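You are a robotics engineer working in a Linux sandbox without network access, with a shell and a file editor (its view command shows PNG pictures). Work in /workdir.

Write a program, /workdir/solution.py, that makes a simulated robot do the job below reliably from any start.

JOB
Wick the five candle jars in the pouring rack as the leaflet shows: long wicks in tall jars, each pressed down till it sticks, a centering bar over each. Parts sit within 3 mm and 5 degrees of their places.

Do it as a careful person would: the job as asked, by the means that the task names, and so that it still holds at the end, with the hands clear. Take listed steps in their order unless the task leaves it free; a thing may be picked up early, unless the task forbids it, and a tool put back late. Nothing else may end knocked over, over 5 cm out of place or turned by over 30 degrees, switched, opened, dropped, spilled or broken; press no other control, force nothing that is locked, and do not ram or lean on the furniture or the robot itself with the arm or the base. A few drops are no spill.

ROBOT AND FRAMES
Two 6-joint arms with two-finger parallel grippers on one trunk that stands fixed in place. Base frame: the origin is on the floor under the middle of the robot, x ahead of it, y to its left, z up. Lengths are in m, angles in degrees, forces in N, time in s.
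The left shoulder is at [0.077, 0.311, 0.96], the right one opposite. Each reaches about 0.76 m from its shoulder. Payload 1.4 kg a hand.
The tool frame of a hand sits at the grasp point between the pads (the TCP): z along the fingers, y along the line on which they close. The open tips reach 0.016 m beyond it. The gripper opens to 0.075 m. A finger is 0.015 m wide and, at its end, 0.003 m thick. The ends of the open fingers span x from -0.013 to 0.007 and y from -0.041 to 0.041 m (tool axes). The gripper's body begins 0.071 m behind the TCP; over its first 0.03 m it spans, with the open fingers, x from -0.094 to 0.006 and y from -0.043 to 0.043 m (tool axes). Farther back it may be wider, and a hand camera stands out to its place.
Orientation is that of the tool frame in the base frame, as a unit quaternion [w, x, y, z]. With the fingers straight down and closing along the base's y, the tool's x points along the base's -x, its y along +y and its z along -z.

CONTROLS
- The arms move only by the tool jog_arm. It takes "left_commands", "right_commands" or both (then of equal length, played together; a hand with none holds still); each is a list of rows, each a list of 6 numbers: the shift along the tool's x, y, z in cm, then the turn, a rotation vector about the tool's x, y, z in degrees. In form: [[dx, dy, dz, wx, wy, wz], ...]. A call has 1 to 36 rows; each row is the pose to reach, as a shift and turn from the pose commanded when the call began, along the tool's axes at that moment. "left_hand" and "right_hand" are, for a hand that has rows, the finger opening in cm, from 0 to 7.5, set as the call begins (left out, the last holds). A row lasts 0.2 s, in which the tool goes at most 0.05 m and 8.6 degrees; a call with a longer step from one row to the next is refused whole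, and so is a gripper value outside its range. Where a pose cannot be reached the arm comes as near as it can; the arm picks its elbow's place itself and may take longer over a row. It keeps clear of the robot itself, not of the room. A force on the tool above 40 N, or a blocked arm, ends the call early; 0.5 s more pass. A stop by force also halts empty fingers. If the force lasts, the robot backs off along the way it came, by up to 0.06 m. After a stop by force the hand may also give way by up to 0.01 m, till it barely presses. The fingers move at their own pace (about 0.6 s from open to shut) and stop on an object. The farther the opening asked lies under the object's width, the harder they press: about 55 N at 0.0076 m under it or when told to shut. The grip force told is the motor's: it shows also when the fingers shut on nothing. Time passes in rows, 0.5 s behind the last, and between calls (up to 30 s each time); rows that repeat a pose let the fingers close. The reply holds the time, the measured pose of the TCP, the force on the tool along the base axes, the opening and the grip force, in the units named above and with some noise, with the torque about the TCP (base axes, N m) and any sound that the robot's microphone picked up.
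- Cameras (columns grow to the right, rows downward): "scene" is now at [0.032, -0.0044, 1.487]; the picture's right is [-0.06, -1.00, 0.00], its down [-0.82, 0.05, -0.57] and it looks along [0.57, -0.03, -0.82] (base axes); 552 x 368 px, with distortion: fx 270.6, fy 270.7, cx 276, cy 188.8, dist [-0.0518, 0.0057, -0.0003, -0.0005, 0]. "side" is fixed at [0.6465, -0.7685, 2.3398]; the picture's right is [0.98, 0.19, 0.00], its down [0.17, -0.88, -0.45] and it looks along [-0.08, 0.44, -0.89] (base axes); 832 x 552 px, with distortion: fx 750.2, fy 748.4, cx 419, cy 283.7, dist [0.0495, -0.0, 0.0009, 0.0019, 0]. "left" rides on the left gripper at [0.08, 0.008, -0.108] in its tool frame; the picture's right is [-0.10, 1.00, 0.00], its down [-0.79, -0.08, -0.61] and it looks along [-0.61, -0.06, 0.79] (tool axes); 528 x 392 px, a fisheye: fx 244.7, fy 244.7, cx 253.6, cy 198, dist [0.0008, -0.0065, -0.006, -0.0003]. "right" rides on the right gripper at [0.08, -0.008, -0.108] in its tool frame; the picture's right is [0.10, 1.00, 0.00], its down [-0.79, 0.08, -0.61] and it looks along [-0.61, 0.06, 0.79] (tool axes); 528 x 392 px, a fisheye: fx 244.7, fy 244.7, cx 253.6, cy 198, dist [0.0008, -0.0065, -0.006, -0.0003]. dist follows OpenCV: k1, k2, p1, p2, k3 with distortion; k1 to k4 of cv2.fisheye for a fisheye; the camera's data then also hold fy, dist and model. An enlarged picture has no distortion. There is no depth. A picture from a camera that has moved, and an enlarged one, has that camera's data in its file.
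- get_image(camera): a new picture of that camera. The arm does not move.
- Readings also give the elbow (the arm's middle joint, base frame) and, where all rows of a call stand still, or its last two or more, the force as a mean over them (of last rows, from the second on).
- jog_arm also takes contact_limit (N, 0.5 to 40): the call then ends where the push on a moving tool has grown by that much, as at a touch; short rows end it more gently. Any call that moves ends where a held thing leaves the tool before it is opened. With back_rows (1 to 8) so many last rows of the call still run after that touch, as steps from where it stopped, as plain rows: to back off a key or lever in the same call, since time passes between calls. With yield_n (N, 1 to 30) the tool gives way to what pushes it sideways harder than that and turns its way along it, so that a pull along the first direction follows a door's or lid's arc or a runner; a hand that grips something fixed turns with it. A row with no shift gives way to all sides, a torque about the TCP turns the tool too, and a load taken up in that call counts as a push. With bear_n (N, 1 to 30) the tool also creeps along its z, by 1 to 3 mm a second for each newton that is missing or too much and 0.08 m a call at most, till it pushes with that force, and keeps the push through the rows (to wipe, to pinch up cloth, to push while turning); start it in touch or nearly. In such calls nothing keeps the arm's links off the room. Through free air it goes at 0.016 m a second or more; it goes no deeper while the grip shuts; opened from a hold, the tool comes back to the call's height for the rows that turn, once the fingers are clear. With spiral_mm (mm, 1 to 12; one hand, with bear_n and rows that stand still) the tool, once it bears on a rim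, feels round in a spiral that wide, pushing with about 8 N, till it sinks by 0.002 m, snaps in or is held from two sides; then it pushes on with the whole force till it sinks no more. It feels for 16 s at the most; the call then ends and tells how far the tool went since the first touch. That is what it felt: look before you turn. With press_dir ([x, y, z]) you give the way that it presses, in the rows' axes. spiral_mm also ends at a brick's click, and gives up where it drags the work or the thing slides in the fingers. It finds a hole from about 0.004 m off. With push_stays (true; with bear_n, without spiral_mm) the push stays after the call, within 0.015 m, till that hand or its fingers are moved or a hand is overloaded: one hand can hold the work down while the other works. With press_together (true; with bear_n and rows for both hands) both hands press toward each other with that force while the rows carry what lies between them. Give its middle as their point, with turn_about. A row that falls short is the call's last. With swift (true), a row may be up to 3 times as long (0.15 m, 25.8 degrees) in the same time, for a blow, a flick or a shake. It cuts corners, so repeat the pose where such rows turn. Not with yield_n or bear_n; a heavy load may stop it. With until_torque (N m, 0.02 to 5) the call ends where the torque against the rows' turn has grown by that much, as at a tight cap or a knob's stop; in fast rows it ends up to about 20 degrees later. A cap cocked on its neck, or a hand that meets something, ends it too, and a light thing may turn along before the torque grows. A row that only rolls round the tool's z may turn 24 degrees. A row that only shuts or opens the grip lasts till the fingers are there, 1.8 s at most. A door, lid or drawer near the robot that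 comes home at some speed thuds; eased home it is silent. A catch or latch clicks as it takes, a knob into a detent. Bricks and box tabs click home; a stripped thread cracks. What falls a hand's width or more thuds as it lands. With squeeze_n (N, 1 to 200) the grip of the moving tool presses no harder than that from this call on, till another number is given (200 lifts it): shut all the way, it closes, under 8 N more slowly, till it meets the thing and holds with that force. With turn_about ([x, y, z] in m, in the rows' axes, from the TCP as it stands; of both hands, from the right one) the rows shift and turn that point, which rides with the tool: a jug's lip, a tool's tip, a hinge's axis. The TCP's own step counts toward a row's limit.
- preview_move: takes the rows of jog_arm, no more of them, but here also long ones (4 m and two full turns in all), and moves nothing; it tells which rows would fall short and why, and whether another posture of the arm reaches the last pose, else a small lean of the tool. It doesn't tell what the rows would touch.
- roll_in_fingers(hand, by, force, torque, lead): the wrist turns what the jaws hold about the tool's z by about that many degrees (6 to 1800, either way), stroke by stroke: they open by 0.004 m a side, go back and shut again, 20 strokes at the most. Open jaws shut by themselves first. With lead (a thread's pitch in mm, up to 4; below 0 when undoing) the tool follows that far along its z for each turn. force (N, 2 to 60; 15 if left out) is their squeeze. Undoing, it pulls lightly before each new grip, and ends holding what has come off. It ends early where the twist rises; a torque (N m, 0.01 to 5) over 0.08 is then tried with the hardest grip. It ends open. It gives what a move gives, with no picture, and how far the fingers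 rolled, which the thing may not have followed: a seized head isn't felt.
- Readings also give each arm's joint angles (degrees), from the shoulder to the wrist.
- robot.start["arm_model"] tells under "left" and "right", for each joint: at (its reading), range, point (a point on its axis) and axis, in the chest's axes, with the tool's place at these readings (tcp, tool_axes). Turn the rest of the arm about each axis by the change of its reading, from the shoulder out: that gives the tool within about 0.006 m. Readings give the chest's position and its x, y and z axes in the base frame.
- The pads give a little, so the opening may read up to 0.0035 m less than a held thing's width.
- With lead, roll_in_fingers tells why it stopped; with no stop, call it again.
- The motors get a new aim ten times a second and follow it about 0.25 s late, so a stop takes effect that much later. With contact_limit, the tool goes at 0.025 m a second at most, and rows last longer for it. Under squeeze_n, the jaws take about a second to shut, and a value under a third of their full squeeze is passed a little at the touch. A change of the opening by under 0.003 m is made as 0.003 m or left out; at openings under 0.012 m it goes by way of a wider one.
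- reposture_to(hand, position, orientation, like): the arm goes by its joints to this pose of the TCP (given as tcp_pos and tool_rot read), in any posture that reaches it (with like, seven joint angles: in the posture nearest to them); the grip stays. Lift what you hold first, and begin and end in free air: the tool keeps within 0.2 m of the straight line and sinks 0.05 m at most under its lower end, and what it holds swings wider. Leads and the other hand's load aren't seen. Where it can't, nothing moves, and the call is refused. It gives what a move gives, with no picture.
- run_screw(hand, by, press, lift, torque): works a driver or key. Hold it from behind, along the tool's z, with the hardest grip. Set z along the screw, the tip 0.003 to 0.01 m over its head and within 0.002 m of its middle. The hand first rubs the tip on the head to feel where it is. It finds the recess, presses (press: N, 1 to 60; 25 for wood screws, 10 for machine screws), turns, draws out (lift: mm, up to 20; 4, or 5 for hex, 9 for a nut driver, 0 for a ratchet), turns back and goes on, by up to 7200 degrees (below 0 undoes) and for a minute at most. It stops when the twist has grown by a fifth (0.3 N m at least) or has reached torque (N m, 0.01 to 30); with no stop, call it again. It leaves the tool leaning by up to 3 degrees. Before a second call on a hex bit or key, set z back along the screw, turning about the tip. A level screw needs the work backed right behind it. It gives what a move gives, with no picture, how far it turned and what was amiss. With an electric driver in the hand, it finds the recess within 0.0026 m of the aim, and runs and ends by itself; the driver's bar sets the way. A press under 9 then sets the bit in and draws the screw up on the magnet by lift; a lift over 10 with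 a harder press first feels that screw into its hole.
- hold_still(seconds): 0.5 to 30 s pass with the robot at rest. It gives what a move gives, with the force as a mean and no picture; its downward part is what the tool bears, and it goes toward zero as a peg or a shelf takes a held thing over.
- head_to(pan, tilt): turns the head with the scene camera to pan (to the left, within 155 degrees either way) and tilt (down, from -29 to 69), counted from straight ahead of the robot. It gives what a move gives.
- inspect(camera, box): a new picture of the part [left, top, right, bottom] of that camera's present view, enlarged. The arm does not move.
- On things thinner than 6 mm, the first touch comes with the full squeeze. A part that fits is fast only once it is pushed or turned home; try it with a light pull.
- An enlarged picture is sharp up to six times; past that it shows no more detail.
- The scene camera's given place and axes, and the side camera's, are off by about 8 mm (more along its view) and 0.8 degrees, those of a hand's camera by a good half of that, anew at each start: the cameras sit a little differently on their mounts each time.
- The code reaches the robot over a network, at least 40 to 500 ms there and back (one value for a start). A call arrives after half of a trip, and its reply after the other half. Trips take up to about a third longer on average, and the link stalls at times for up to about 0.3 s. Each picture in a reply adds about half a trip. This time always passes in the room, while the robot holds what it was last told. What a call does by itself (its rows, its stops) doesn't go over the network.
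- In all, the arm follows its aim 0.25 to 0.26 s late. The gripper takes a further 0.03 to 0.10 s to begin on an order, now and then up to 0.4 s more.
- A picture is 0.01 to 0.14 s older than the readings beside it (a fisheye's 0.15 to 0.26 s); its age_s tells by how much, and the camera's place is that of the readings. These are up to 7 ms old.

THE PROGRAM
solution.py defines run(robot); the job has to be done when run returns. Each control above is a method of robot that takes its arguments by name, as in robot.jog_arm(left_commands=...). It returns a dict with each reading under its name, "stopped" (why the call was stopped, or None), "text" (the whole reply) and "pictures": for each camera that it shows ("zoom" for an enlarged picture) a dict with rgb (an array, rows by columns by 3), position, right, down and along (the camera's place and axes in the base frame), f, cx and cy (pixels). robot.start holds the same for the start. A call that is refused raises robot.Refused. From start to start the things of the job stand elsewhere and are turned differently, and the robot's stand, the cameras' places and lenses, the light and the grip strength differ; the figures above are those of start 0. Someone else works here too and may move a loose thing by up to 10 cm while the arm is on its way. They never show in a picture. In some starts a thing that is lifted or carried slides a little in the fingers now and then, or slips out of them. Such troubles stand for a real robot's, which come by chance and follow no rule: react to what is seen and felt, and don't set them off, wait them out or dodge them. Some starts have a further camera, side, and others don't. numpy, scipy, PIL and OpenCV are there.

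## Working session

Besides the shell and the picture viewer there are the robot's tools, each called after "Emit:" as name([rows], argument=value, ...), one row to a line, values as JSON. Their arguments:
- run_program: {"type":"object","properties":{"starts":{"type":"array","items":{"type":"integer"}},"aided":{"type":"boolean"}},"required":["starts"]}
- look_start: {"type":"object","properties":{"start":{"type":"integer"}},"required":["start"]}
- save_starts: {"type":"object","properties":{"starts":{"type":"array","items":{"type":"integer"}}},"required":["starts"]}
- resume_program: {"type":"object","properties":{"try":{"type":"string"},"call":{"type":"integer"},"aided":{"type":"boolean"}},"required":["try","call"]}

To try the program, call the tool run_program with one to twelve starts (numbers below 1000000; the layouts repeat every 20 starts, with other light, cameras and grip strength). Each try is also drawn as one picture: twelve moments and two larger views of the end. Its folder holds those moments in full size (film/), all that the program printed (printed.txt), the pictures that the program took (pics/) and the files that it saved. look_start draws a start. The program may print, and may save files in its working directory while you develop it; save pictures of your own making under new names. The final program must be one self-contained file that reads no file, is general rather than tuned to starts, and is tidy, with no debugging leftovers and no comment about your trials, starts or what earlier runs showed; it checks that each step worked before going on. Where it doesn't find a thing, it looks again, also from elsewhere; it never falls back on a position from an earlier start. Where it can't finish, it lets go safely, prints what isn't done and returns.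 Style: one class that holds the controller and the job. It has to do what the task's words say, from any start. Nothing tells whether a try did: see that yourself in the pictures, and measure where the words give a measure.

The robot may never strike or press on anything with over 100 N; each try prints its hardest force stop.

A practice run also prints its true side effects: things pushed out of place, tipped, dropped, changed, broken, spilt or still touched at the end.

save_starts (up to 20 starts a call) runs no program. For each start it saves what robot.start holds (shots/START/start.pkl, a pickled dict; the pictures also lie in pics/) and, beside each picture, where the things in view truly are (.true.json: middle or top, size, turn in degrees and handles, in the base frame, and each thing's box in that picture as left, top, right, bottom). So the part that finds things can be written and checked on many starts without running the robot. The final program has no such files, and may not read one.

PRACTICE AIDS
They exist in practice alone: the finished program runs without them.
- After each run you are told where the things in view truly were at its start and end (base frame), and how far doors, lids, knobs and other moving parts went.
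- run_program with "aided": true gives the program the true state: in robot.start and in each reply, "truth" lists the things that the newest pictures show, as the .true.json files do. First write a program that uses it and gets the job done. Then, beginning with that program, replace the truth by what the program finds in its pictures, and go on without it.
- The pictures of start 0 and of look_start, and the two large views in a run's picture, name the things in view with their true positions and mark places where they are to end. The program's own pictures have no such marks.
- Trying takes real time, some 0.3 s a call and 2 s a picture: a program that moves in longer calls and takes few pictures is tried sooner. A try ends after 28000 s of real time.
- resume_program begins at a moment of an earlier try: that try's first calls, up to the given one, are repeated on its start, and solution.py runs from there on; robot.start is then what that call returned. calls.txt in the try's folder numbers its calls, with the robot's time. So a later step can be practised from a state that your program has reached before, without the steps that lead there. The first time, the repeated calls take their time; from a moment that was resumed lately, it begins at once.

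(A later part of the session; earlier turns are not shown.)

View /workdir/v/a.png

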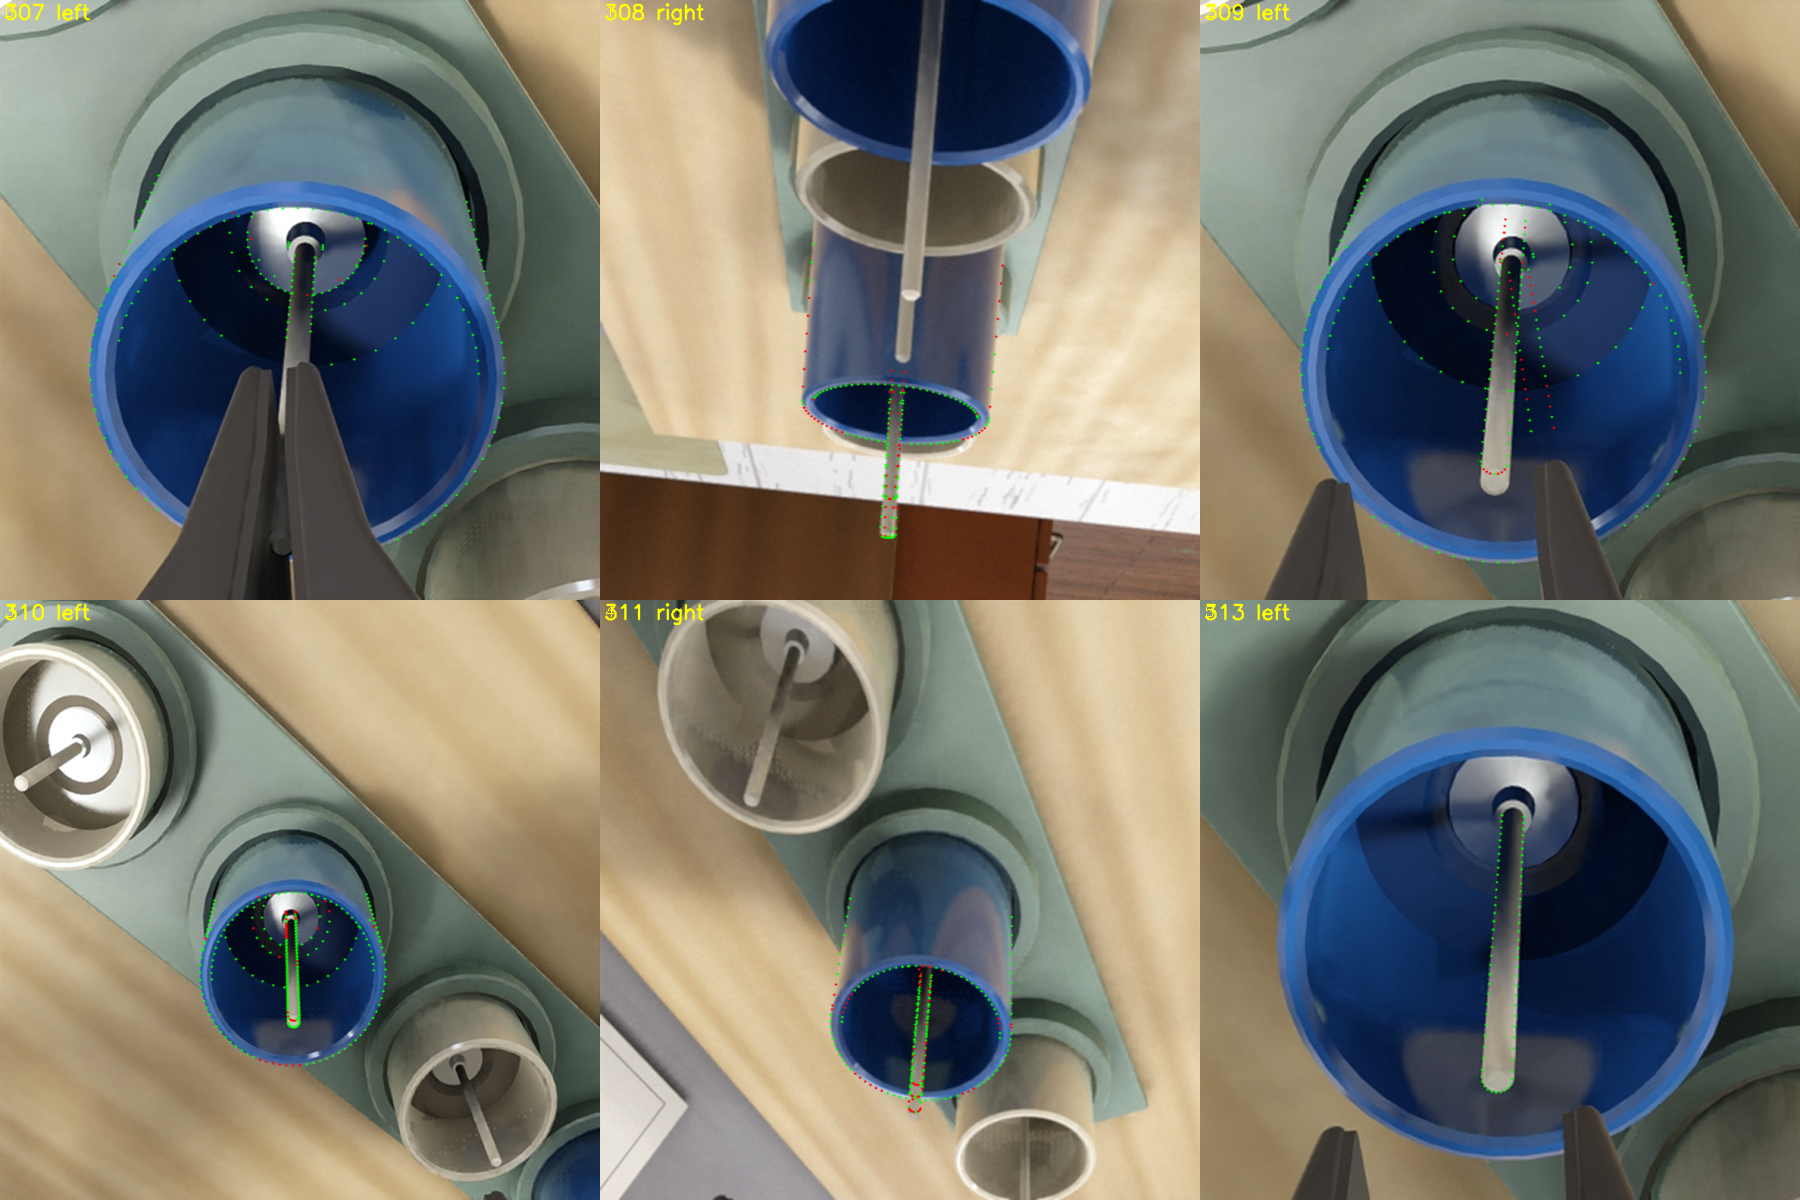

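```bash
cd /workdir; f=runs/026_start1631/out.txt; grep -nE "^(FILL|FAILURE|PRINT|END|CRASH|INJECT|  PLAN|  LOSE|  FORGET|  CHANGED|    ENTER|  SEARCH_PATCH|  VERIFY)" $f | sed -n '25,125p' | cut -c1-130 | awk '/SEARCH_PATCH/{n++; last=$0; next} {if(n){print "   ..."n" patches, last "last; n=0}; print}'
```

```text
230:FILL jar 0 [651s t250]
231:  PLAN left short jar at (475.7 270.5 750.0) t0.1 y144.8 cost 1.6 width 50 tool (472.2 274.6 791.5) head-50 lean-30 side-0  2s
340:PRINT the short jar is in place at ring 1
342:FILL jar 2 [758s t314]
343:  PLAN left short jar at (279.4 386.2 750.0) t0.1 y68.1 cost 0.3 width 50 tool (278.9 382.6 788.3) head83 lean5 side-0  0s
376:INJECT drop short jar (388.9 324.0 850.7) t3.8 y-24.2
379:FAILURE ('jar', 2) RuntimeError('the short jar slipped out of the left hand') check_grip:1253 < f:2555 < run_legs:1390 < trave
380:PRINT the short jar slipped out of the left hand
386:  LOSE short jar [803s t348]
387:  FORGET short jar [803s t348]
   ...27 patches, last 701:  SEARCH_PATCH (260.8 -306.5 750.0) ['short jar'] 2 [1403s]
712:PRINT a short jar was not found
713:FILL jar 2 [1428s t655]
714:  PLAN left short jar at (503.7 388.9 750.1) t0.0 y169.4 cost 0.3 width 50 tool (504.0 385.3 788.4) head94 lean5 side-0  0s
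829:PRINT the short jar is in place at ring 3
831:FILL jar 1 [1603s t722]
832:  PLAN left tall jar at (233.0 180.6 749.8) t0.1 y74.0 cost 0.5 width 50 tool (233.1 185.6 804.2) head-91 lean-20 side0  0s
955:PRINT the tall jar is in place at ring 2
957:FILL jar 3 [1788s t801]
958:  PLAN left tall jar at (341.3 322.2 750.1) t0.1 y129.6 cost 0.0 width 50 tool (341.8 326.1 806.1) head-95 lean0 side-0  0s
995:INJECT drop tall jar (362.9 290.2 805.5) t0.3 y171.0
998:FAILURE ('jar', 3) RuntimeError('the tall jar slipped out of the left hand') check_grip:1253 < f:2555 < run_legs:1390 < travel
999:PRINT the tall jar slipped out of the left hand
1005:  LOSE tall jar [1847s t839]
1006:  FORGET tall jar [1847s t839]
   ...1 patches, last 1017:  SEARCH_PATCH (364.3 290.3 750.0) ['tall jar'] 1 [1853s]
1026:    ENTER tall jar 0.75 (363.5 289.1 750.0) t0.0 y-159.3
1027:FILL jar 3 [1868s t848]
1028:  PLAN left tall jar at (363.5 289.1 750.0) t0.0 y-159.3 cost 0.0 width 50 tool (364.2 293.1 806.0) head-99 lean-0 side-0  0s
1136:PRINT the tall jar is in place at ring 4
   ...24 patches, last 1376:  SEARCH_PATCH (255.0 353.5 750.0) ['short jar'] 1 [2275s]
1384:    ENTER short jar 0.54 (307.3 358.2 777.2) t92.2 y90.5
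1386:  VERIFY short jar [2292s t1094]
1391:  FORGET short jar [2297s t1104]
   ...8 patches, last 1470:  SEARCH_PATCH (255.0 353.5 750.0) ['short jar'] 2 [2446s]
1478:PRINT a short jar was not found
1479:FILL wick 0 [2468s t1206]
1480:  PLAN right short wick at (291.6 64.6 749.9) t0.0 y172.0 cost 0.2 width 3 tool (293.8 62.8 818.5) head142 lean10 side-0  1s
1584:PRINT the short wick is in place at ring 1
1586:FILL wick 2 [2620s t1276]
1587:  PLAN left short wick at (291.5 119.6 750.1) t0.1 y-17.5 cost 0.2 width 3 tool (288.7 119.8 818.7) head-3 lean10 side0  1s
1699:PRINT the short wick is in place at ring 3
1701:FILL wick 1 [2761s t1340]
1702:  PLAN right tall wick at (291.9 -45.5 750.0) t0.0 y155.0 cost 0.2 width 3 tool (290.2 -47.7 836.6) head50 lean10 side0  1s
1825:PRINT the tall wick is in place at ring 2
```

```bash
cd /workdir; f=runs/026_start1716/out.txt; n=$(grep -n "FAILURE ('bar', 1)" $f | head -1 | cut -d: -f1); sed -n "$((n-75)),$((n+22))p" $f | grep -v "^    jog\|^      err\|BEAR_DOWN\|TRAVEL\|PARK\|look_over" | cut -c1-175; f=runs/026_start1564/out.txt; grep -nE "^(FAILURE|INJECT|  PLAN.*tall jar|  LOSE|  CHANGED|    ENTER.*tall jar)" $f | cut -c1-170
```

```text
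  -> sink True risen 25.1
  SINK bar rise 23.1 0.0070 0.0050 0.0020 [3261s t1486]
  -> sink True risen 7.1
  SINK bar rise 4.4 -0.0150 0.0040 [3277s t1490]
  -> sink False risen 1.3
  -> seat_part True risen 1.2
  RELEASE right [3320s t1498]
  BACK_OFF right [3329s t1500]
    view 265 left f971 grain 0.025 call 1005
      tall jar: True q0.81/s3/v0.36 d (0.1 0.3 -0.3) (-0.0 -0.2 -0.0) now (585.3 -56.1 760.9) t0.8 y149.3
      tall wick: None q0.84/s0/v0.13 d (0.0 0.0 0.0) (0.0 0.0 -0.0) now (585.3 -56.0 765.9) t0.9 y-120.6
      bar: True q0.76/s5/v0.85 d (0.5 -0.5 1.0) (-1.1 0.2 -0.2) now (586.6 -57.2 821.0) t1.2 y-1.0
    view 266 right f742 grain 0.015 call 1006
      tall jar: True q0.64/s11/v0.59 d (-0.6 -0.2 -0.6) (-0.3 0.2 -0.0) now (584.6 -56.1 759.7) t0.7 y149.2
      tall wick: True q0.87/s1/v0.21 d (-0.2 -0.0 0.6) (-0.1 0.0 0.0) now (584.4 -55.9 765.3) t0.7 y-120.6
      bar: True q0.73/s15/v0.86 q0.81/s3/v0.91 d (-1.1 1.0 1.4) (1.3 0.4 -0.0) now (584.9 -56.1 822.0) t0.8 y-1.0
  CHECK_WAY_UP bar [3335s t1502]
  SITS bar 1 False [3.4  0.71]
  CONFIRM  2 [3335s t1502]
    view 267 right f852 grain 0.015 call 1010
      tall jar: True q0.67/s10/v0.58 d (-0.6 -0.3 -0.3) (-0.2 0.1 -0.0) now (583.6 -56.5 759.9) t0.6 y149.2
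      tall wick: True q0.87/s0/v0.22 d (-0.0 -0.0 0.1) (-0.1 -0.0 0.0) now (583.6 -56.3 765.2) t0.6 y-120.7
      bar: True q0.63/s2/v0.90 q0.70/s5/v0.96 q0.70/s1/v0.97 d (0.0 -0.0 0.1) (0.1 -0.1 0.1) now (584.5 -56.2 821.9) t0.7 y-0.9
    view 268 right f776 grain 0.019 call 1012
      tall jar: True q0.63/s15/v0.50 d (0.1 -1.2 -0.5) (-0.8 0.4 0.0) now (583.6 -57.7 759.5) t1.2 y149.2
      tall wick: True q0.73/s5/v0.27 d (0.3 -0.0 -0.3) (0.3 -0.3 -0.0) now (584.0 -57.4 764.5) t0.7 y-120.6
      bar: True q0.72/s3/v0.92 q0.74/s0/v0.84 d (0.2 -0.0 -0.2) (0.2 -0.1 0.0) now (584.8 -56.5 821.5) t0.6 y-0.9
  -> confirm [ True  True  True]
  SITS bar 1 False [2.98 0.56]
FAILURE ('bar', 1) RuntimeError("the bar doesn't sit well") insert:2224 < fill:2255 < work:2353
PRINT the bar doesn't sit well
CHECKPOINT 1012 call 1012
  BACK_OFF right [3349s t1513]
CHECK_STATION 1 [3349s t1513]
  CONFIRM  1 [3349s t1513]
    view 269 right f902 grain 0.014 call 1014
      rack: True q0.64/s1/v0.19 q0.66/s0/v0.19 q0.65/s0/v0.19 d (0.1 -0.1 0.0) (0.0 0.0 -0.0) now (584.4 21.8 749.9) t0.1 y89.2
      tall jar: True q0.59/s11/v0.57 d (-0.8 0.4 -1.1) (0.3 -0.1 0.1) now (582.9 -56.7 758.4) t0.7 y149.3
      tall wick: True q0.79/s1/v0.21 d (0.1 0.0 -0.1) (0.1 -0.1 -0.0) now (583.3 -56.6 763.5) t0.4 y-120.6
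  -> confirm [ True  True  True]
  SITS tall jar 1 True [0.99 0.54]
  SITS tall wick 1 True [0.8  0.34]
  SITS tall jar 1 True [0.99 0.54]
  SITS tall wick 1 True [0.8  0.34]
  -> check_station True
FILL bar 1 [3354s t1517]
  PLAN right bar at (583.8 -56.5 820.6) t0.7 y-0.9 cost 4.0 width 66 tool (583.8 -66.5 831.9) head89 lean-65 side1  4s
  PICK  [3358s t1517]
151:    ENTER tall jar 0.69 (284.0 205.4 749.9) t0.1 y26.1
187:    ENTER tall jar 0.73 (264.5 427.9 750.1) t25.3 y0.5
386:INJECT drop short jar (399.2 407.2 807.2) t1.1 y30.5
389:FAILURE ('jar', 2) RuntimeError('the short jar slipped out of the left hand') check_grip:1253 < f:2555 < run_legs:1390 < travel:1368 < bring:2053 < insert:2202 < fill
396:  LOSE short jar [828s t384]
639:  PLAN left tall jar at (264.3 427.5 750.7) t25.3 y0.5 cost 0.2 width 50 tool (237.8 427.1 801.4) head1 lean-5 side0  2s
673:INJECT drop tall jar (507.8 93.2 830.5) t8.5 y64.8
676:FAILURE ('jar', 1) RuntimeError('the tall jar slipped out of the left hand') check_grip:1253 < f:2555 < run_legs:1390 < travel:1368 < bring:2053 < insert:2202 < fill:
683:  LOSE tall jar [1155s t581]
707:    ENTER tall jar 0.71 (587.6 59.5 776.2) t91.1 y52.9
723:  PLAN left tall jar at (283.1 205.7 750.0) t0.0 y26.1 cost 0.3 width 50 tool (282.1 210.7 804.4) head-79 lean-20 side-0  1s
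847:  LOSE tall jar [1460s t705]
849:FAILURE ('jar', 3) RuntimeError('no hand can bring a tall jar to its place') plan_move:1898 < fill:2252 < work:2353
862:    ENTER tall jar 0.68 (587.9 59.5 776.2) t91.5 y52.9
878:  LOSE tall jar [1532s t750]
880:FAILURE ('jar', 3) RuntimeError('no hand can bring a tall jar to its place') plan_move:1898 < fill:2252 < work:2353
891:    ENTER tall jar 0.70 (590.8 57.4 773.0) t91.2 y53.3
908:  LOSE tall jar [1604s t785]
910:FAILURE ('jar', 3) RuntimeError('no hand can bring a tall jar to its place') plan_move:1898 < fill:2252 < work:2353
920:    ENTER tall jar 0.84 (627.2 113.2 775.5) t89.0 y53.2
935:  PLAN left tall jar at (628.0 112.4 774.3) t88.9 y53.2 cost 7.9 width 50 tool (593.3 67.4 778.1) head53 lean-13 side-15 stop (430.4 -41.0 774.8) t90.0 y-67.5 6s
998:  PLAN left tall jar at (432.1 -42.9 774.9) t90.0 y-67.5 cost 1.7 width 50 tool (384.9 -62.2 780.5) head-158 lean35 side0  0s
1151:  CHANGED tall jar (493.7 153.9 757.6) t0.2 y105.2 -> tall jar (493.8 154.0 823.6) t179.9 y105.2
1170:FAILURE ('jar', 3) RuntimeError("the tall jar doesn't sit well") insert:2224 < fill:2255 < work:2353
1185:  PLAN right tall jar at (493.9 154.3 822.9) t180.0 y105.2 cost 10.5 width 50 tool (491.2 149.6 809.4) head60 lean-60 side-0 stop (293.8 -1.4 774.8) t90.0 y22.5 6s
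1254:  PLAN right tall jar at (289.7 -3.0 774.9) t89.9 y-156.9 cost 1.7 width 50 tool (309.6 -50.0 780.6) head-67 lean35 side0  0s
```

```bash
cd /workdir; ls; wc -l src/*.py main.py solution.py; ls runs | tail -30
```

```text
dev
main.py
pics
runs
shots
solution.py
src
src_020
src_021
src_022
src_023
start0
v
   570 src/a_head.py
   167 src/b_vision.py
   317 src/c_filter.py
   117 src/d_track.py
   244 src/e_move.py
   359 src/f_find.py
   178 src/g_plan.py
   291 src/h_handle.py
   142 src/i_job.py
  2385 main.py
  2559 solution.py
  7329 total
022_start1231
022_start1252
022_start1275
022_start1297
022_start1319
023_start1122
023_start1275
023_start1323
023_start1344
023_start1365
023_start1390
023_start1413
023_start1434
023_start1456
023_start1478
023_start1502
024_start1390
025_start1390
026_start1122
026_start1518
026_start1525
026_start1541
026_start1564
026_start1587
026_start1609
026_start1631
026_start1652
026_start1673
026_start1695
026_start1716
```

```bash
cd /workdir; cat src/h_handle.py
```

```text
    # ------------------------------------------------------------ handling

    def pick(self, move):
        """Grip a part as planned. Returns False if it is not quite as the plan took it to be."""
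        hand, part, arm = move.hand, move.part, self.arms[move.hand]
        planned, name = self.where(part), part.name
        hold, up = inverse(planned) @ move.tool, way_out(move.tool)
        self.attempt, self.sounds = (hand, move.tool), []
        self.set_opening(hand, move.width + OPEN_BY)
        self.travel(hand, shifted(move.tool, up * PICK_RISE))
        for rise, within in ((PICK_RISE / 2, 1.5 * MM), (0, 1.2 * MM), (0, 0.8 * MM)):
            first = rise > 0
            view = self.close_up(hand, part)
            if first:
                self.reconsider(view, part)
            found = self.track(view, part)
            if found is False:
                self.lose(part)
                raise RuntimeError(f"the {part.name} is not where it was")
            if found is None and first:
                raise RuntimeError(f"the {part.name} can't be seen from the {hand} hand")
            if part.name != name or any(extent(twist_between(planned, self.where(part))) > (8 * MM, 5 * DEG)):
                self.back_off(hand)
                return False
            self.align(hand, shifted(self.where(part) @ hold, up * rise), within, 3 * MM if first else 1.5 * within)
        self.set_opening(hand, 0, squeeze_n=200 if part.kind == "wick" else 40)
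        if not max(move.width - 4 * MM, 0.6 * MM) < arm.opening < move.width + 2 * MM:
            self.set_opening(hand, move.width + OPEN_BY)
            part.sure = False
            raise RuntimeError(f"the fingers missed the {part.name}")
        self.attach(part, hand)
        self.loosen(part, np.repeat([0.7 * MM, 1.5 * DEG], 3))
        arm.holding, arm.held_width = part, arm.opening
        return True

    def lift(self, hand):
        """Raise the held part clear of what stands close by, and see how it sits in the hand."""
        arm = self.arms[hand]
        skin, others = self.outline_of(arm.holding), self.obstacles()
        near = cKDTree(skin[:, :2]).query(others[:, :2])[0] < 0.02
        rise = max(0.025, others[near, 2].max(initial=0) - skin[:, 2].min() + 0.015)
        arm.trim[2] = 0
        self.steer(hand, self.within_reach(hand, shifted(self.where(hand)[None], UP * rise))[0], pace=0.008)
        self.observe(hand, [arm.holding])

    def release(self, hand):
        """Take the load off the hand, open it and draw it away."""
        arm = self.arms[hand]
        part, tool = arm.holding, self.where(hand)
        self.attach(part, None)
        self.loosen(part, np.repeat([0.7 * MM, 1.0 * DEG], 3))
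        arm.holding = None
        self.steer(hand, tool, push=0.4)
        self.set_opening(hand, arm.held_width + OPEN_BY + MM)
        self.back_off(hand)

    def tool_for(self, hand, pose, rise):
        """The best tool pose in which a hand can bring what it holds to `pose`, and its cost."""
        arm = self.arms[hand]
        cost, tools = self.rate_holds(hand, arm.holding, pose, inverse(arm.holding.pose)[None],
                                      arm.held_width + OPEN_BY, rise, self.obstacles())
        return cost[0], tools[0]

    def new_task(self, hand, seat, supports=()):
        """The task of lowering the held part onto `supports`; `seat` gives its pose at a height above them."""
        part = self.arms[hand].holding
        task = SimpleNamespace(hand=hand, part=part, seat=seat, supports=list(supports), eyes=[hand],
                               spin=nearest_spin(part, inverse(seat(0)) @ self.where(part)),
                               lags=[(np.inf, 7 * MM)])
        task.rise = self.risen(task)
        return task

    def aim(self, task, rise):
        return task.seat(rise) @ task.spin @ inverse(task.part.pose)

    def risen(self, task):
        return self.where(task.part)[2, 3] - task.seat(0)[2, 3]

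    def watch(self, task):
        """Look at the part and at what is to carry it, with each camera that sees them."""
        things = task.supports + [task.part]
        points = np.vstack([carry(task.seat(0), RING_ZONE) if thing is self.rack else self.outline_of(thing)
                            for thing in things])
        found = [self.observe(eye, things, points) for eye in task.eyes]
        for thing, results in zip(things, zip(*found)):
            if False in results and True not in results:
                if thing is task.part and thing.parent is None:
                    self.fallen = thing
                raise RuntimeError(f"the {thing.name} is not as it should be")

    def bring(self, task, rise):
        """Carry the held part to `rise` above its seat; again, if it has slid in the fingers."""
        hand = task.hand
        for _ in range(3):
            cost, tool = self.tool_for(hand, task.seat(0), rise)
            if not np.isfinite(cost):
                break
            self.attempt = (hand, tool)
            task.spin, task.rise = inverse(task.seat(0)) @ tool @ task.part.pose, rise
            self.travel(hand, self.aim(task, rise))
            self.watch(task)
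            if all(extent(twist_between(self.where(hand), self.aim(task, rise))) < (0.012, 5 * DEG)):
                return
        raise RuntimeError(f"the {task.part.name} can't be put down as it is held")

    def sink(self, task, target, step, within=None):
        """Lower the held part till it is `target` above its seat. Returns False if it is stopped before.

        The soft arm moves evenly only one way, so it is never raised here, only steered sideways
        to `within` of the seat's axis. It is stopped when it trails its command by more than it
        did higher up.
        """
        while (risen := self.risen(task)) > target + 0.7 * MM:
            usual = max(lag for height, lag in task.lags if height > risen + 3 * MM)
            if risen - task.rise > usual + 4.5 * MM:
                return False
            task.lags.append((risen, risen - task.rise))
            task.rise -= np.clip(risen - target, 1.5 * MM, step)
            if within and self.joints_for(task.hand, self.aim(task, task.rise)[None])[1][0] < -3 * DEG:
                raise RuntimeError(f"the {task.part.name} is out of reach of its place as it is held")
            for _ in range(3):
                self.steer(task.hand, self.aim(task, task.rise), pace=0.005, rest=1)
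                if within is None or self.risen(task) - task.rise > usual:
                    break
                miss = twist_between(self.where(task.part), task.seat(task.rise) @ task.spin)
                self.trim_by(task.hand, miss, [0.45, 0.45, 0, 0.3, 0.3, 0.3])
                if np.linalg.norm(miss[:2]) < within:
                    break
        return True

    def touch_down(self, task):
        """Lower the held part till it rests."""
        self.sink(task, -0.015, 0.004)

    def note_slide(self, task, give=0.0):
        """A part can't be below its seat: what it seems to be, beyond `give`, it has slid in the fingers."""
        part, slid = task.part, max(-self.risen(task) - give, 0)
        part.pose = shifted(part.pose, slid * UP @ self.where(part.parent)[:3, :3])
        self.loosen(part, [0, 0, min(slid, 2 * MM), 0, 0, 0])
        return slid

    def put_down(self, hand, pose, blind=False):
        """Put the held part on the board; `blind` if it isn't seen in the hand."""
        task = self.new_task(hand, lambda rise: shifted(pose, UP * rise))
        task.eyes = [] if blind else [hand]
        self.bring(task, 0.02 + 0.015 * blind)
        self.sink(task, 0.008, 0.006, 2 * MM)
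        self.touch_down(task)
        self.note_slide(task, MM)
        self.release(hand)
        if abs(tilt_of(pose) - tilt_of(settled(task.part, pose))) > 5 * DEG:
            self.add_part(task.part, settled(task.part, self.where(task.part)), np.repeat(NUDGE, 3))
        task.eyes = [hand]
        self.watch(task)
        self.rest_on_bench(task.part)

    def post_watch(self, task, height):
        """Have the free hand look from the side at the part as it comes `height` above its seat."""
        hand, middle = OTHER[task.hand], task.seat(height)[:3, 3]
        radius = JAR_RADIUS + 0.002 if task.part.kind == "jar" else 0.004
        points = np.vstack([circle_edge(radius, z, 8, middle=middle)[:, :3] for z in (0.002, 0.008, 0.014)])
        tools = self.vantages(hand, points.mean(0), (0.27, 0.33, 0.4), (20, 35, 50, 60))
        busy = [self.aim(task, rise) for rise in (0, max(height + 0.02, PICK_RISE))]
        if len(tools):
            tools = tools[self.gap_to_other_arm(hand, tools, busy) > 0.035]
        if len(tools):
            hidden, eyes = self.screens(), (tools @ self.arms[hand].mount)[:, :3, 3]
            aside = unit(np.cross(UP, middle - self.camera(task.hand)[0][:3, 3]))
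            scores = (np.abs(unit(middle - eyes) @ aside) - 1.5 * np.linalg.norm(middle - eyes, axis=1)
                      - 2 * np.array([hidden(eye, points).mean() for eye in eyes]))
            for tool in tools[np.argsort(-scores)[:8]]:
                legs, back = self.plan_path(hand, tool), self.way_home(hand, tool)
                if legs and back and self.gap_to_other_arm(hand, waypoints(legs + back, tool), busy).min() > 0.02:
                    self.run_legs(hand, legs)
                    self.set_opening(hand, 0.075)
                    task.eyes.insert(0, hand)
                    self.watch(task)
                    return

    def bear_down(self, task, forces, wobble=0.0):
        """Bear on the held part with each of the forces, then circle by `wobble`. Tells if the arm was stopped."""
        hand, arm = task.hand, self.arms[task.hand]
        rows, task.rise = [arm.command], 0
        for force in forces:
            command = nudged(self.command_for(hand, self.aim(task, 0), force), arm.trim)
            rows += between(rows[-1], command, 0.008, 2 * DEG)
        if wobble:
            rows += [shifted(command, shift) for shift in circle_edge(wobble, 0, 10)[:, :3]]
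        stopped = self.jog(hand, rows[1:] + [command] * 2)
        self.check_grip(hand)
        return bool(stopped)

    def press_home(self, task):
        """Press the held wick ever harder, till it snaps in, slides in the fingers or stalls the arm."""
        for force in PRESS_FORCES:
            if self.sounds[-1:] == [SNAP]:
                break
            if self.bear_down(task, [force]):
                force = 0
                break
            if self.note_slide(task, 2.5 * MM + GIVE * force) > 3 * MM:
                break
        self.bear_down(task, np.linspace(0.6 * force, 0.5, 3))
        self.note_slide(task, MM)

    def sticks(self, task, station):
        """Pull lightly at the held wick, and tell whether its jar comes along."""
        hand, jar, tool = task.hand, self.stations[station]["jar"], self.aim(task, 0)
        for pull in np.arange(1, 12, 0.5):
            self.steer(hand, tool, -pull, rest=1)
            if self.risen(task) > 4 * MM:
                break
        self.loosen(jar, [0.7 * MM, 0.7 * MM, 4 * MM, DEG, DEG, 0])
        self.watch(task)
        task.rise = self.risen(task)
        stuck = self.where(jar)[2, 3] - self.place_of("jar", station)[2, 3] > max(task.rise / 2, 1.5 * MM)
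        self.touch_down(task)
        self.loosen(jar, [0.7 * MM, 0.7 * MM, 10 * MM, DEG, DEG, 0])
        self.register(jar, station)
        return stuck

    def seat_part(self, task, station, mouth, effort):
        """One try at lowering the held part into its seat, whose mouth is that high. Tells if it is home."""
        kind = task.part.kind
        below, step, within = ENTRY[kind]
        task.lags = [(np.inf, (7 + 2 * effort) * MM)]
        if self.sink(task, mouth + 0.007, 0.01, 1.5 * MM):
            self.watch(task)
            if self.sink(task, mouth - below, step, within) and kind != "wick":
                self.sink(task, min(mouth - below, 0.007) if kind == "bar" else mouth, 0.005, 2 * MM)
                self.touch_down(task)
        if kind == "wick" and self.risen(task) < 6 * MM:
            self.press_home(task)
            return self.sounds[-1:] == [SNAP] or self.sticks(task, station)
        if kind != "wick" and 1.2 * MM < self.risen(task) < {"jar": 0.016, "bar": 0.008}[kind]:
            self.bear_down(task, [3 + 1.5 * effort], (2 + effort) * MM)
            self.bear_down(task, [2])
        return self.risen(task) < (2 + 0.8 * effort) * MM

    def insert(self, hand, station):
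        """Put the held part in its place at a station."""
        part, placed = self.arms[hand].holding, self.stations[station]
        kind, depth = part.kind, self.way_in(part.kind, station)
        mouth = JAR_FLOOR - RECESS_FLOOR if kind == "wick" else depth      # where the way gets narrow
        task = self.new_task(hand, lambda rise: self.place_of(kind, station, rise), placed.values() or [self.rack])
        if not self.has_entered(part, station):
            self.lift(hand)
            self.doubted = station
            self.bring(task, depth + 0.018)
        self.doubted = station
        self.post_watch(task, depth)
        for effort in range(4):
            if self.seat_part(task, station, mouth, effort):
                break
            if kind == "bar" and self.risen(task) < depth / 2:
                mouth = BAR_UNDERSIDE       # it is on the wick: only its feet can still catch
            task.rise = max(depth if kind == "wick" else mouth, self.risen(task)) + 0.018
            self.steer(hand, self.aim(task, task.rise), pace=0.006)
            if kind == "wick":
                self.bring(task, task.rise)     # out of the jar, all of it is seen again
        else:
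            raise RuntimeError(f"the {part.name} doesn't go into its place")
        self.note_slide(task, MM)
        self.release(hand)
        self.loosen(self.rack, [0.3 * MM, 0.3 * MM, 0, 0, 0, 0.1 * DEG])
        self.watch(task)
        self.check_way_up(part)
        if not self.sits_well(part, station):
            self.confirm([*task.supports, part], 2)
        if not self.sits_well(part, station) or self.sounds[-1:] == [POP]:
            raise RuntimeError(f"the {part.name} doesn't sit well")
        self.register(part, station)
        self.doubted = None

    def sits_well(self, part, station):
        return all(self.seat_error(part, station) < ((4 if part.kind == "wick" else 2.8) * MM, 4 * DEG))

    def register(self, part, station):
        """Note that a part is in its place, where it can hardly move any more."""
        placed = self.stations[station]
        support, seat = self.rack, self.seat(part.kind, station)
        if part.kind == "wick":
            support, seat = placed["jar"], frame(UP * RECESS_FLOOR)
        aside, tilt, part.play = {"jar": (0.35 * MM, 0.15 * DEG, (MM, 1.5 * DEG)),
                                  "wick": (0.35 * MM, 0.7 * DEG, (0.3 * MM, 0.7 * DEG)),
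                                  "bar": (1.5 * MM, 0.7 * DEG, NUDGE)}[part.kind]
        self.attach(part, support)
        self.constrain(part, support, seat @ nearest_spin(part, inverse(seat) @ part.pose),
                       [aside, aside, 0.3 * MM, tilt, tilt, 10])
        placed[part.kind] = part
```

```bash
cd /workdir; cat src/d_track.py src/i_job.py
```

```text
    def calibrate_camera(self, hand):
        """Find how the camera sits on its hand, from the fingers at two openings."""
        for opening in (0.04, 0.075):
            self.set_opening(hand, opening)
            fingers = SimpleNamespace(kind="fingers", swatch=np.zeros((0, 3)),
                                      edges=numbered(finger_edges(self.arms[hand].opening)))
            view = self.look(hand, carry(self.where(hand), fingers.edges[fingers.edges[:, 2] > -0.025, :3]))
            fit = self.fit_known(view, hand, fingers)
            if fit is None or fit.quality < FAIR_FIT:
                return False
            self.absorb(hand, hand, fit)
        return True

    def track(self, view, part, slacks=(NUDGE, SLIDE)):
        """Update a part from a view, allowing for it having moved by each of `slacks` in turn.

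        Returns True if it was found, False if it is missing, None if it is out of sight.
        """
        fit, moved = self.fit_known(view, part), part.play
        least_share = {"rack": 0.06, "wick": 0.15, "bar": 0.45 if part.parent == OTHER[view.hand] else 0.25}
        if fit is None or fit.share < least_share.get(part.kind, 0.25):
            return None
        if part.kind == "wick" and part.parent == view.hand and carry(inverse(fit.pose), fit.points)[:, 2].min() > 0.01:
            return None     # with its tab hidden, it looks the same from here however it has turned in the pads
        freedom = np.array([1, 1, 0.1, 0.1, 0.1, 1]) if part.flat else 1
        held = part.parent in HANDS
        seated = part.parent is not None and not held
        for slack in slacks[:1] if held or (seated and part.kind == "wick") else slacks:
            if fit.quality < (0.55 if seated else SURE_FIT if slack is NUDGE else 0.65) or fit.strain > 15:
                wider = self.fit_known(view, part, slack=np.diag(np.repeat(slack, 3) * freedom))
                if wider and wider.quality > fit.quality + 0.08 and wider.share > 0.7 * fit.share:
                    fit, moved = wider, part.play if slack is NUDGE else slack
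        discoloured = part.parent is None and part.grips and colour_error(view, fit) > 0.15
        if fit.quality < (0.8 if discoloured else 0.64 if part.parent == view.hand else FAIR_FIT):
            return False
        self.loosen(part, np.repeat([0.03 * MM, 0.02 * DEG], 3) * freedom)
        states = self.arms[view.hand].states[PLAY]
        for share in (0.1, 0.25, 0.5, 1, 2):
            if self.surprise(view.hand, part, fit) > 25:
                if not slacks:
                    return False
                self.loosen(part, share * np.repeat(moved, 3) * freedom)
                self.covariance[states, states] += (2 * share * PLAY_SPREAD) ** 2 * (part.parent != view.hand)
        self.absorb(view.hand, part, fit)
        return True

    def outline_of(self, part):
        return carry(self.where(part), part.skin)

    def observe(self, hand, parts, points=None):
        """Look closely at some parts; tell for each what `track` found."""
        if points is None:
            points = np.vstack([self.outline_of(part) for part in parts])
        view = self.look(hand, points)
        found = [self.track(view, part) for part in parts]
        return [self.find_in_hand(hand) if result is False and part.parent == hand else result
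                for part, result in zip(parts, found)]

    def find_in_hand(self, hand):
        """Look for the held part wherever it may have slid and turned to between the pads."""
        part, pads = self.arms[hand].holding, self.where(hand) @ frame(UP * 0.008)
        hold, guesses = inverse(pads) @ self.where(part), []
        for depth, angle in itertools.product(range(-7, 29, 7), range(-48, 49, 12)):
            guess = shifted(pads @ frame(rotation=turn([0, angle * DEG, 0])) @ hold, -depth * MM * way_out(pads))
            if np.linalg.norm(carry(inverse(pads) @ guess, part.skin)[:, ::2], axis=1).min() < 0.011:
                guesses.append((guess, 6 * bool(depth or angle) + abs(depth) / 4 + abs(angle) / 7))
        view = self.look(hand, np.vstack([carry(guess, part.skin) for guess, _ in guesses] + [pads[:3, 3]]))
        self.claim_edges(view, [other for other in self.parts if other is not part])
        play = twice(pads[:3, :3]) * [3 * MM, 0.6 * MM, 3 * MM, 1.5 * DEG, 5 * DEG, 1.5 * DEG]
        best, most = None, 0
        for guess, doubt in guesses:
            fit = self.fit_known(view, part, guess=guess, slack=lever(guess[:3, 3] - pads[:3, 3]) @ play)
            if fit and fit.quality > FAIR_FIT and evidence(view, fit) - doubt > most:
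                best, most = fit, evidence(view, fit) - doubt
        if best is not None:
            part.pose = inverse(self.where(hand)) @ best.pose
            self.loosen(part, np.repeat(NUDGE, 3))
            self.absorb(hand, part, best)
        return best is not None

    def close_up(self, hand, part):
        """A close picture that shows all of a part, whichever size it is."""
        return self.look(hand, np.vstack([carry(self.where(part), model.skin) for model in self.models[part.kind]]))

    def reconsider(self, view, part):
        """Correct a part that a view shows to be of the other length, or another way up."""
        pose, middle = self.where(part), frame(UP * part.height / 2)
        eye = unit((self.camera(view.hand)[0] - pose @ middle)[:3, 3])
        if part.kind == "jar" and abs(eye @ pose[:3, 2]) < np.cos(30 * DEG):
            return      # from its side, it looks the same either way up
        rolls = {"jar": (180,), "wick": (), "bar": (90, 180, 270)}[part.kind]
        rivals = [(part, pose)] + [(part, pose @ middle @ frame(rotation=turn([roll * DEG, 0, 0])) @ inverse(middle))
                                   for roll in rolls]
        rivals += [(model, pose) for model in self.models["wick"] if part.kind == "wick" and model.size != part.size]
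        fits = [self.fit_known(view, part, model, guess, np.diag(np.repeat([MM, DEG], 3))) for model, guess in rivals]
        if all(fits) and max(fit.quality for fit in fits) > 0.6:
            # A jar's opening and a bar's feet have so many edges that some of them fit even the far side.
            scores = [evidence(view, fit) - 4 * (part.kind == "jar" and eye @ fit.pose[:3, 2] > 0)
                      + 150 * fit.quality * (part.kind == "bar") for fit in fits]
            best = np.argmax(scores - 3 * (np.arange(len(fits)) > 0))
            model, guess = rivals[best]
            if model is not part:
                vars(part).update(vars(model))
            elif best:
                part.pose = part.pose @ inverse(pose) @ guess
                self.loosen(part, np.repeat([2 * MM, DEG], 3))

    def rest_on_bench(self, part):
        """If a part is about as it would rest on the board or table, it rests on it."""
        pose = self.where(part)
        gap = self.edge_gap(carry(pose, UP * part.height / 2))
        rest = shifted(settled(part, pose), UP * (TABLE - BOARD) * (gap < 0))
        twist = twist_between(pose, rest)
        if np.linalg.norm(twist[3:]) < (2 if abs(gap) < 0.03 else 4) * DEG and abs(twist[2]) < 4 * MM:
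            self.constrain(part, None, rest, [1, 1, (0.3 if gap > 0 else 0.8) * MM, 0.15 * DEG, 0.15 * DEG, 10])
            part.flat = gap > 0.035

    # ------------------------------------------------------------ the job

    def fill(self, kind, station):
        """Bring a part to its place at a station, by way of the board where it needs another grip."""
        for _ in range(6):
            if not self.spares(kind, station):
                return
            move = self.plan_move(kind, station)
            if self.pick(move):
                if move.stop is None:
                    self.insert(move.hand, station)
                    print(f"the {move.part.name} is in place at ring {station + 1}")
                    return
                self.lift(move.hand)
                self.put_down(move.hand, move.stop)
        raise RuntimeError(f"no {kind} got to ring {station + 1}")

    def empty_hand(self, hand):
        """Leave a held part in the seat that it has entered, or else put it on the board."""
        part = self.arms[hand].holding
        if not any(self.has_entered(part, station) for station in range(5)):
            self.lift(hand)
            for attitude in (np.eye(3), self.where(part)[:3, :3]):
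                options = [(self.tool_for(hand, pose, 0.02)[0], pose) for pose in self.laid_down(part, attitude)]
                cost, pose = min(options, key=lambda option: option[0])
                if np.isfinite(cost) and self.failures["put down"] < 4:
                    self.failures["put down"] += 1
                    self.put_down(hand, pose, blind=self.failures["put down"] > 2)
                    self.failures["put down"] = 0
                    return
            pose = resting(part, self.where(part)[:3, :3], np.array([*self.where(part)[:2, 3], BOARD]))
            self.touch_down(self.new_task(hand, lambda rise: shifted(pose, UP * rise)))
        self.failures["put down"] = 0
        self.release(hand)

    def trace_fall(self):
        """See whether a part that slipped over its station has dropped into it; else it is lost."""
        part, self.fallen = self.fallen, None
        for station, placed in enumerate(self.stations):
            if len(placed) == KINDS.index(part.kind):
                seat, pose = self.place_of(part.kind, station), self.where(part)
                if np.linalg.norm((seat - pose)[:2, 3]) < 0.025:
                    self.add_part(part, seat @ level_frame((0, 0, 0), yaw_of(inverse(seat) @ pose)),
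                                  [4 * MM, 4 * MM, 3 * MM, 7 * DEG, 7 * DEG, 7 * DEG])
                    if self.confirm([part], 2)[0]:
                        return
        self.lose(part)

    def check_station(self, station):
        """Look whether all at a station is still in its place; what isn't has to be done again."""
        placed = self.stations[station]
        things = [self.rack, *placed.values()]
        found = self.confirm(things, 1)
        if not found[0]:
            self.find_rack()
        if not found[0] or not all(self.sits_well(part, station) for part in placed.values()):
            found = self.confirm(things, 2)
        fine = True
        for part, there in zip(things[1:], found[1:]):
            covered = part.kind != "bar" and "bar" in placed and found[-1]
            loose = part.kind == "wick" and station == self.doubted and self.sounds[-1:] == [POP]
            fine = fine and (there or covered) and not loose and self.sits_well(part, station)
            if not fine:
                print(f"the {part.name} at ring {station + 1} is out of place")
                self.attach(placed.pop(part.kind), None)
                part.play = NUDGE
                if not there:
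                    self.lose(part)
        return fine

    def put_right(self):
        """After a mishap: empty the hands, and find out where everything is."""
        for hand in HANDS:
            if self.arms[hand].holding is not None:
                self.empty_hand(hand)
        if self.attempt is not None:
            hand, self.attempt = self.attempt[0], None
            self.back_off(hand)
        if self.fallen is not None:
            self.trace_fall()
        if self.doubted is not None:
            self.check_station(self.doubted)
            self.doubted = None
        self.search()

    def next_step(self):
        """The kind and station of the next part to place, or None."""
        for (number, kind), station in itertools.product(enumerate(KINDS), STATION_ORDER):
            if (len(self.stations[station]) == number and self.failures[kind, station] < PATIENCE
                    and self.spares(kind, station)):
                return kind, station
        return None

    def work(self):
        """Take step after step, till all is in place and checked or nothing more can be done."""
        surveyed, stage = False, KINDS[0]
        while self.failures[None] < 2 * PATIENCE:
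            step = None
            try:
                if not surveyed:
                    self.survey()
                    surveyed = True
                self.put_right()
                step = self.next_step()
                if stage != (step and step[0]):     # before the leaflet's next step, look again for what is missing
                    stage = step and step[0]
                    self.given_up.clear()
                elif step is not None:
                    self.fill(*step)
                    self.attempt = None
                elif all([self.check_station(station) for station in range(5)]):
                    return
                else:
                    self.failures[None] += 2
            except (RuntimeError, ValueError, self.robot.Refused) as error:
                self.note_failure(step, error, 1 if surveyed else 5)

    def note_failure(self, step, error, weight):
        print(error)
        self.failures[step] += weight
        if self.attempt is not None:
            self.mishaps.append(self.attempt)

    def finish(self):
        """Let go, clear the hands, and tell what isn't done."""
        for hand, _ in itertools.product(HANDS, range(4)):
            try:
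                if self.arms[hand].holding is not None:
                    self.empty_hand(hand)
                self.park(hand)
            except (RuntimeError, ValueError, self.robot.Refused) as error:
                print(error)
        undone = [f"{kind} at ring {station + 1}" for kind in KINDS
                  for station, placed in enumerate(self.stations) if kind not in placed]
        print("Not done: " + ", ".join(undone) if undone else "All five jars are wicked and have their bars.")


def run(robot):
    wicker = CandleWicker(robot)
    wicker.work()
    wicker.finish()
```

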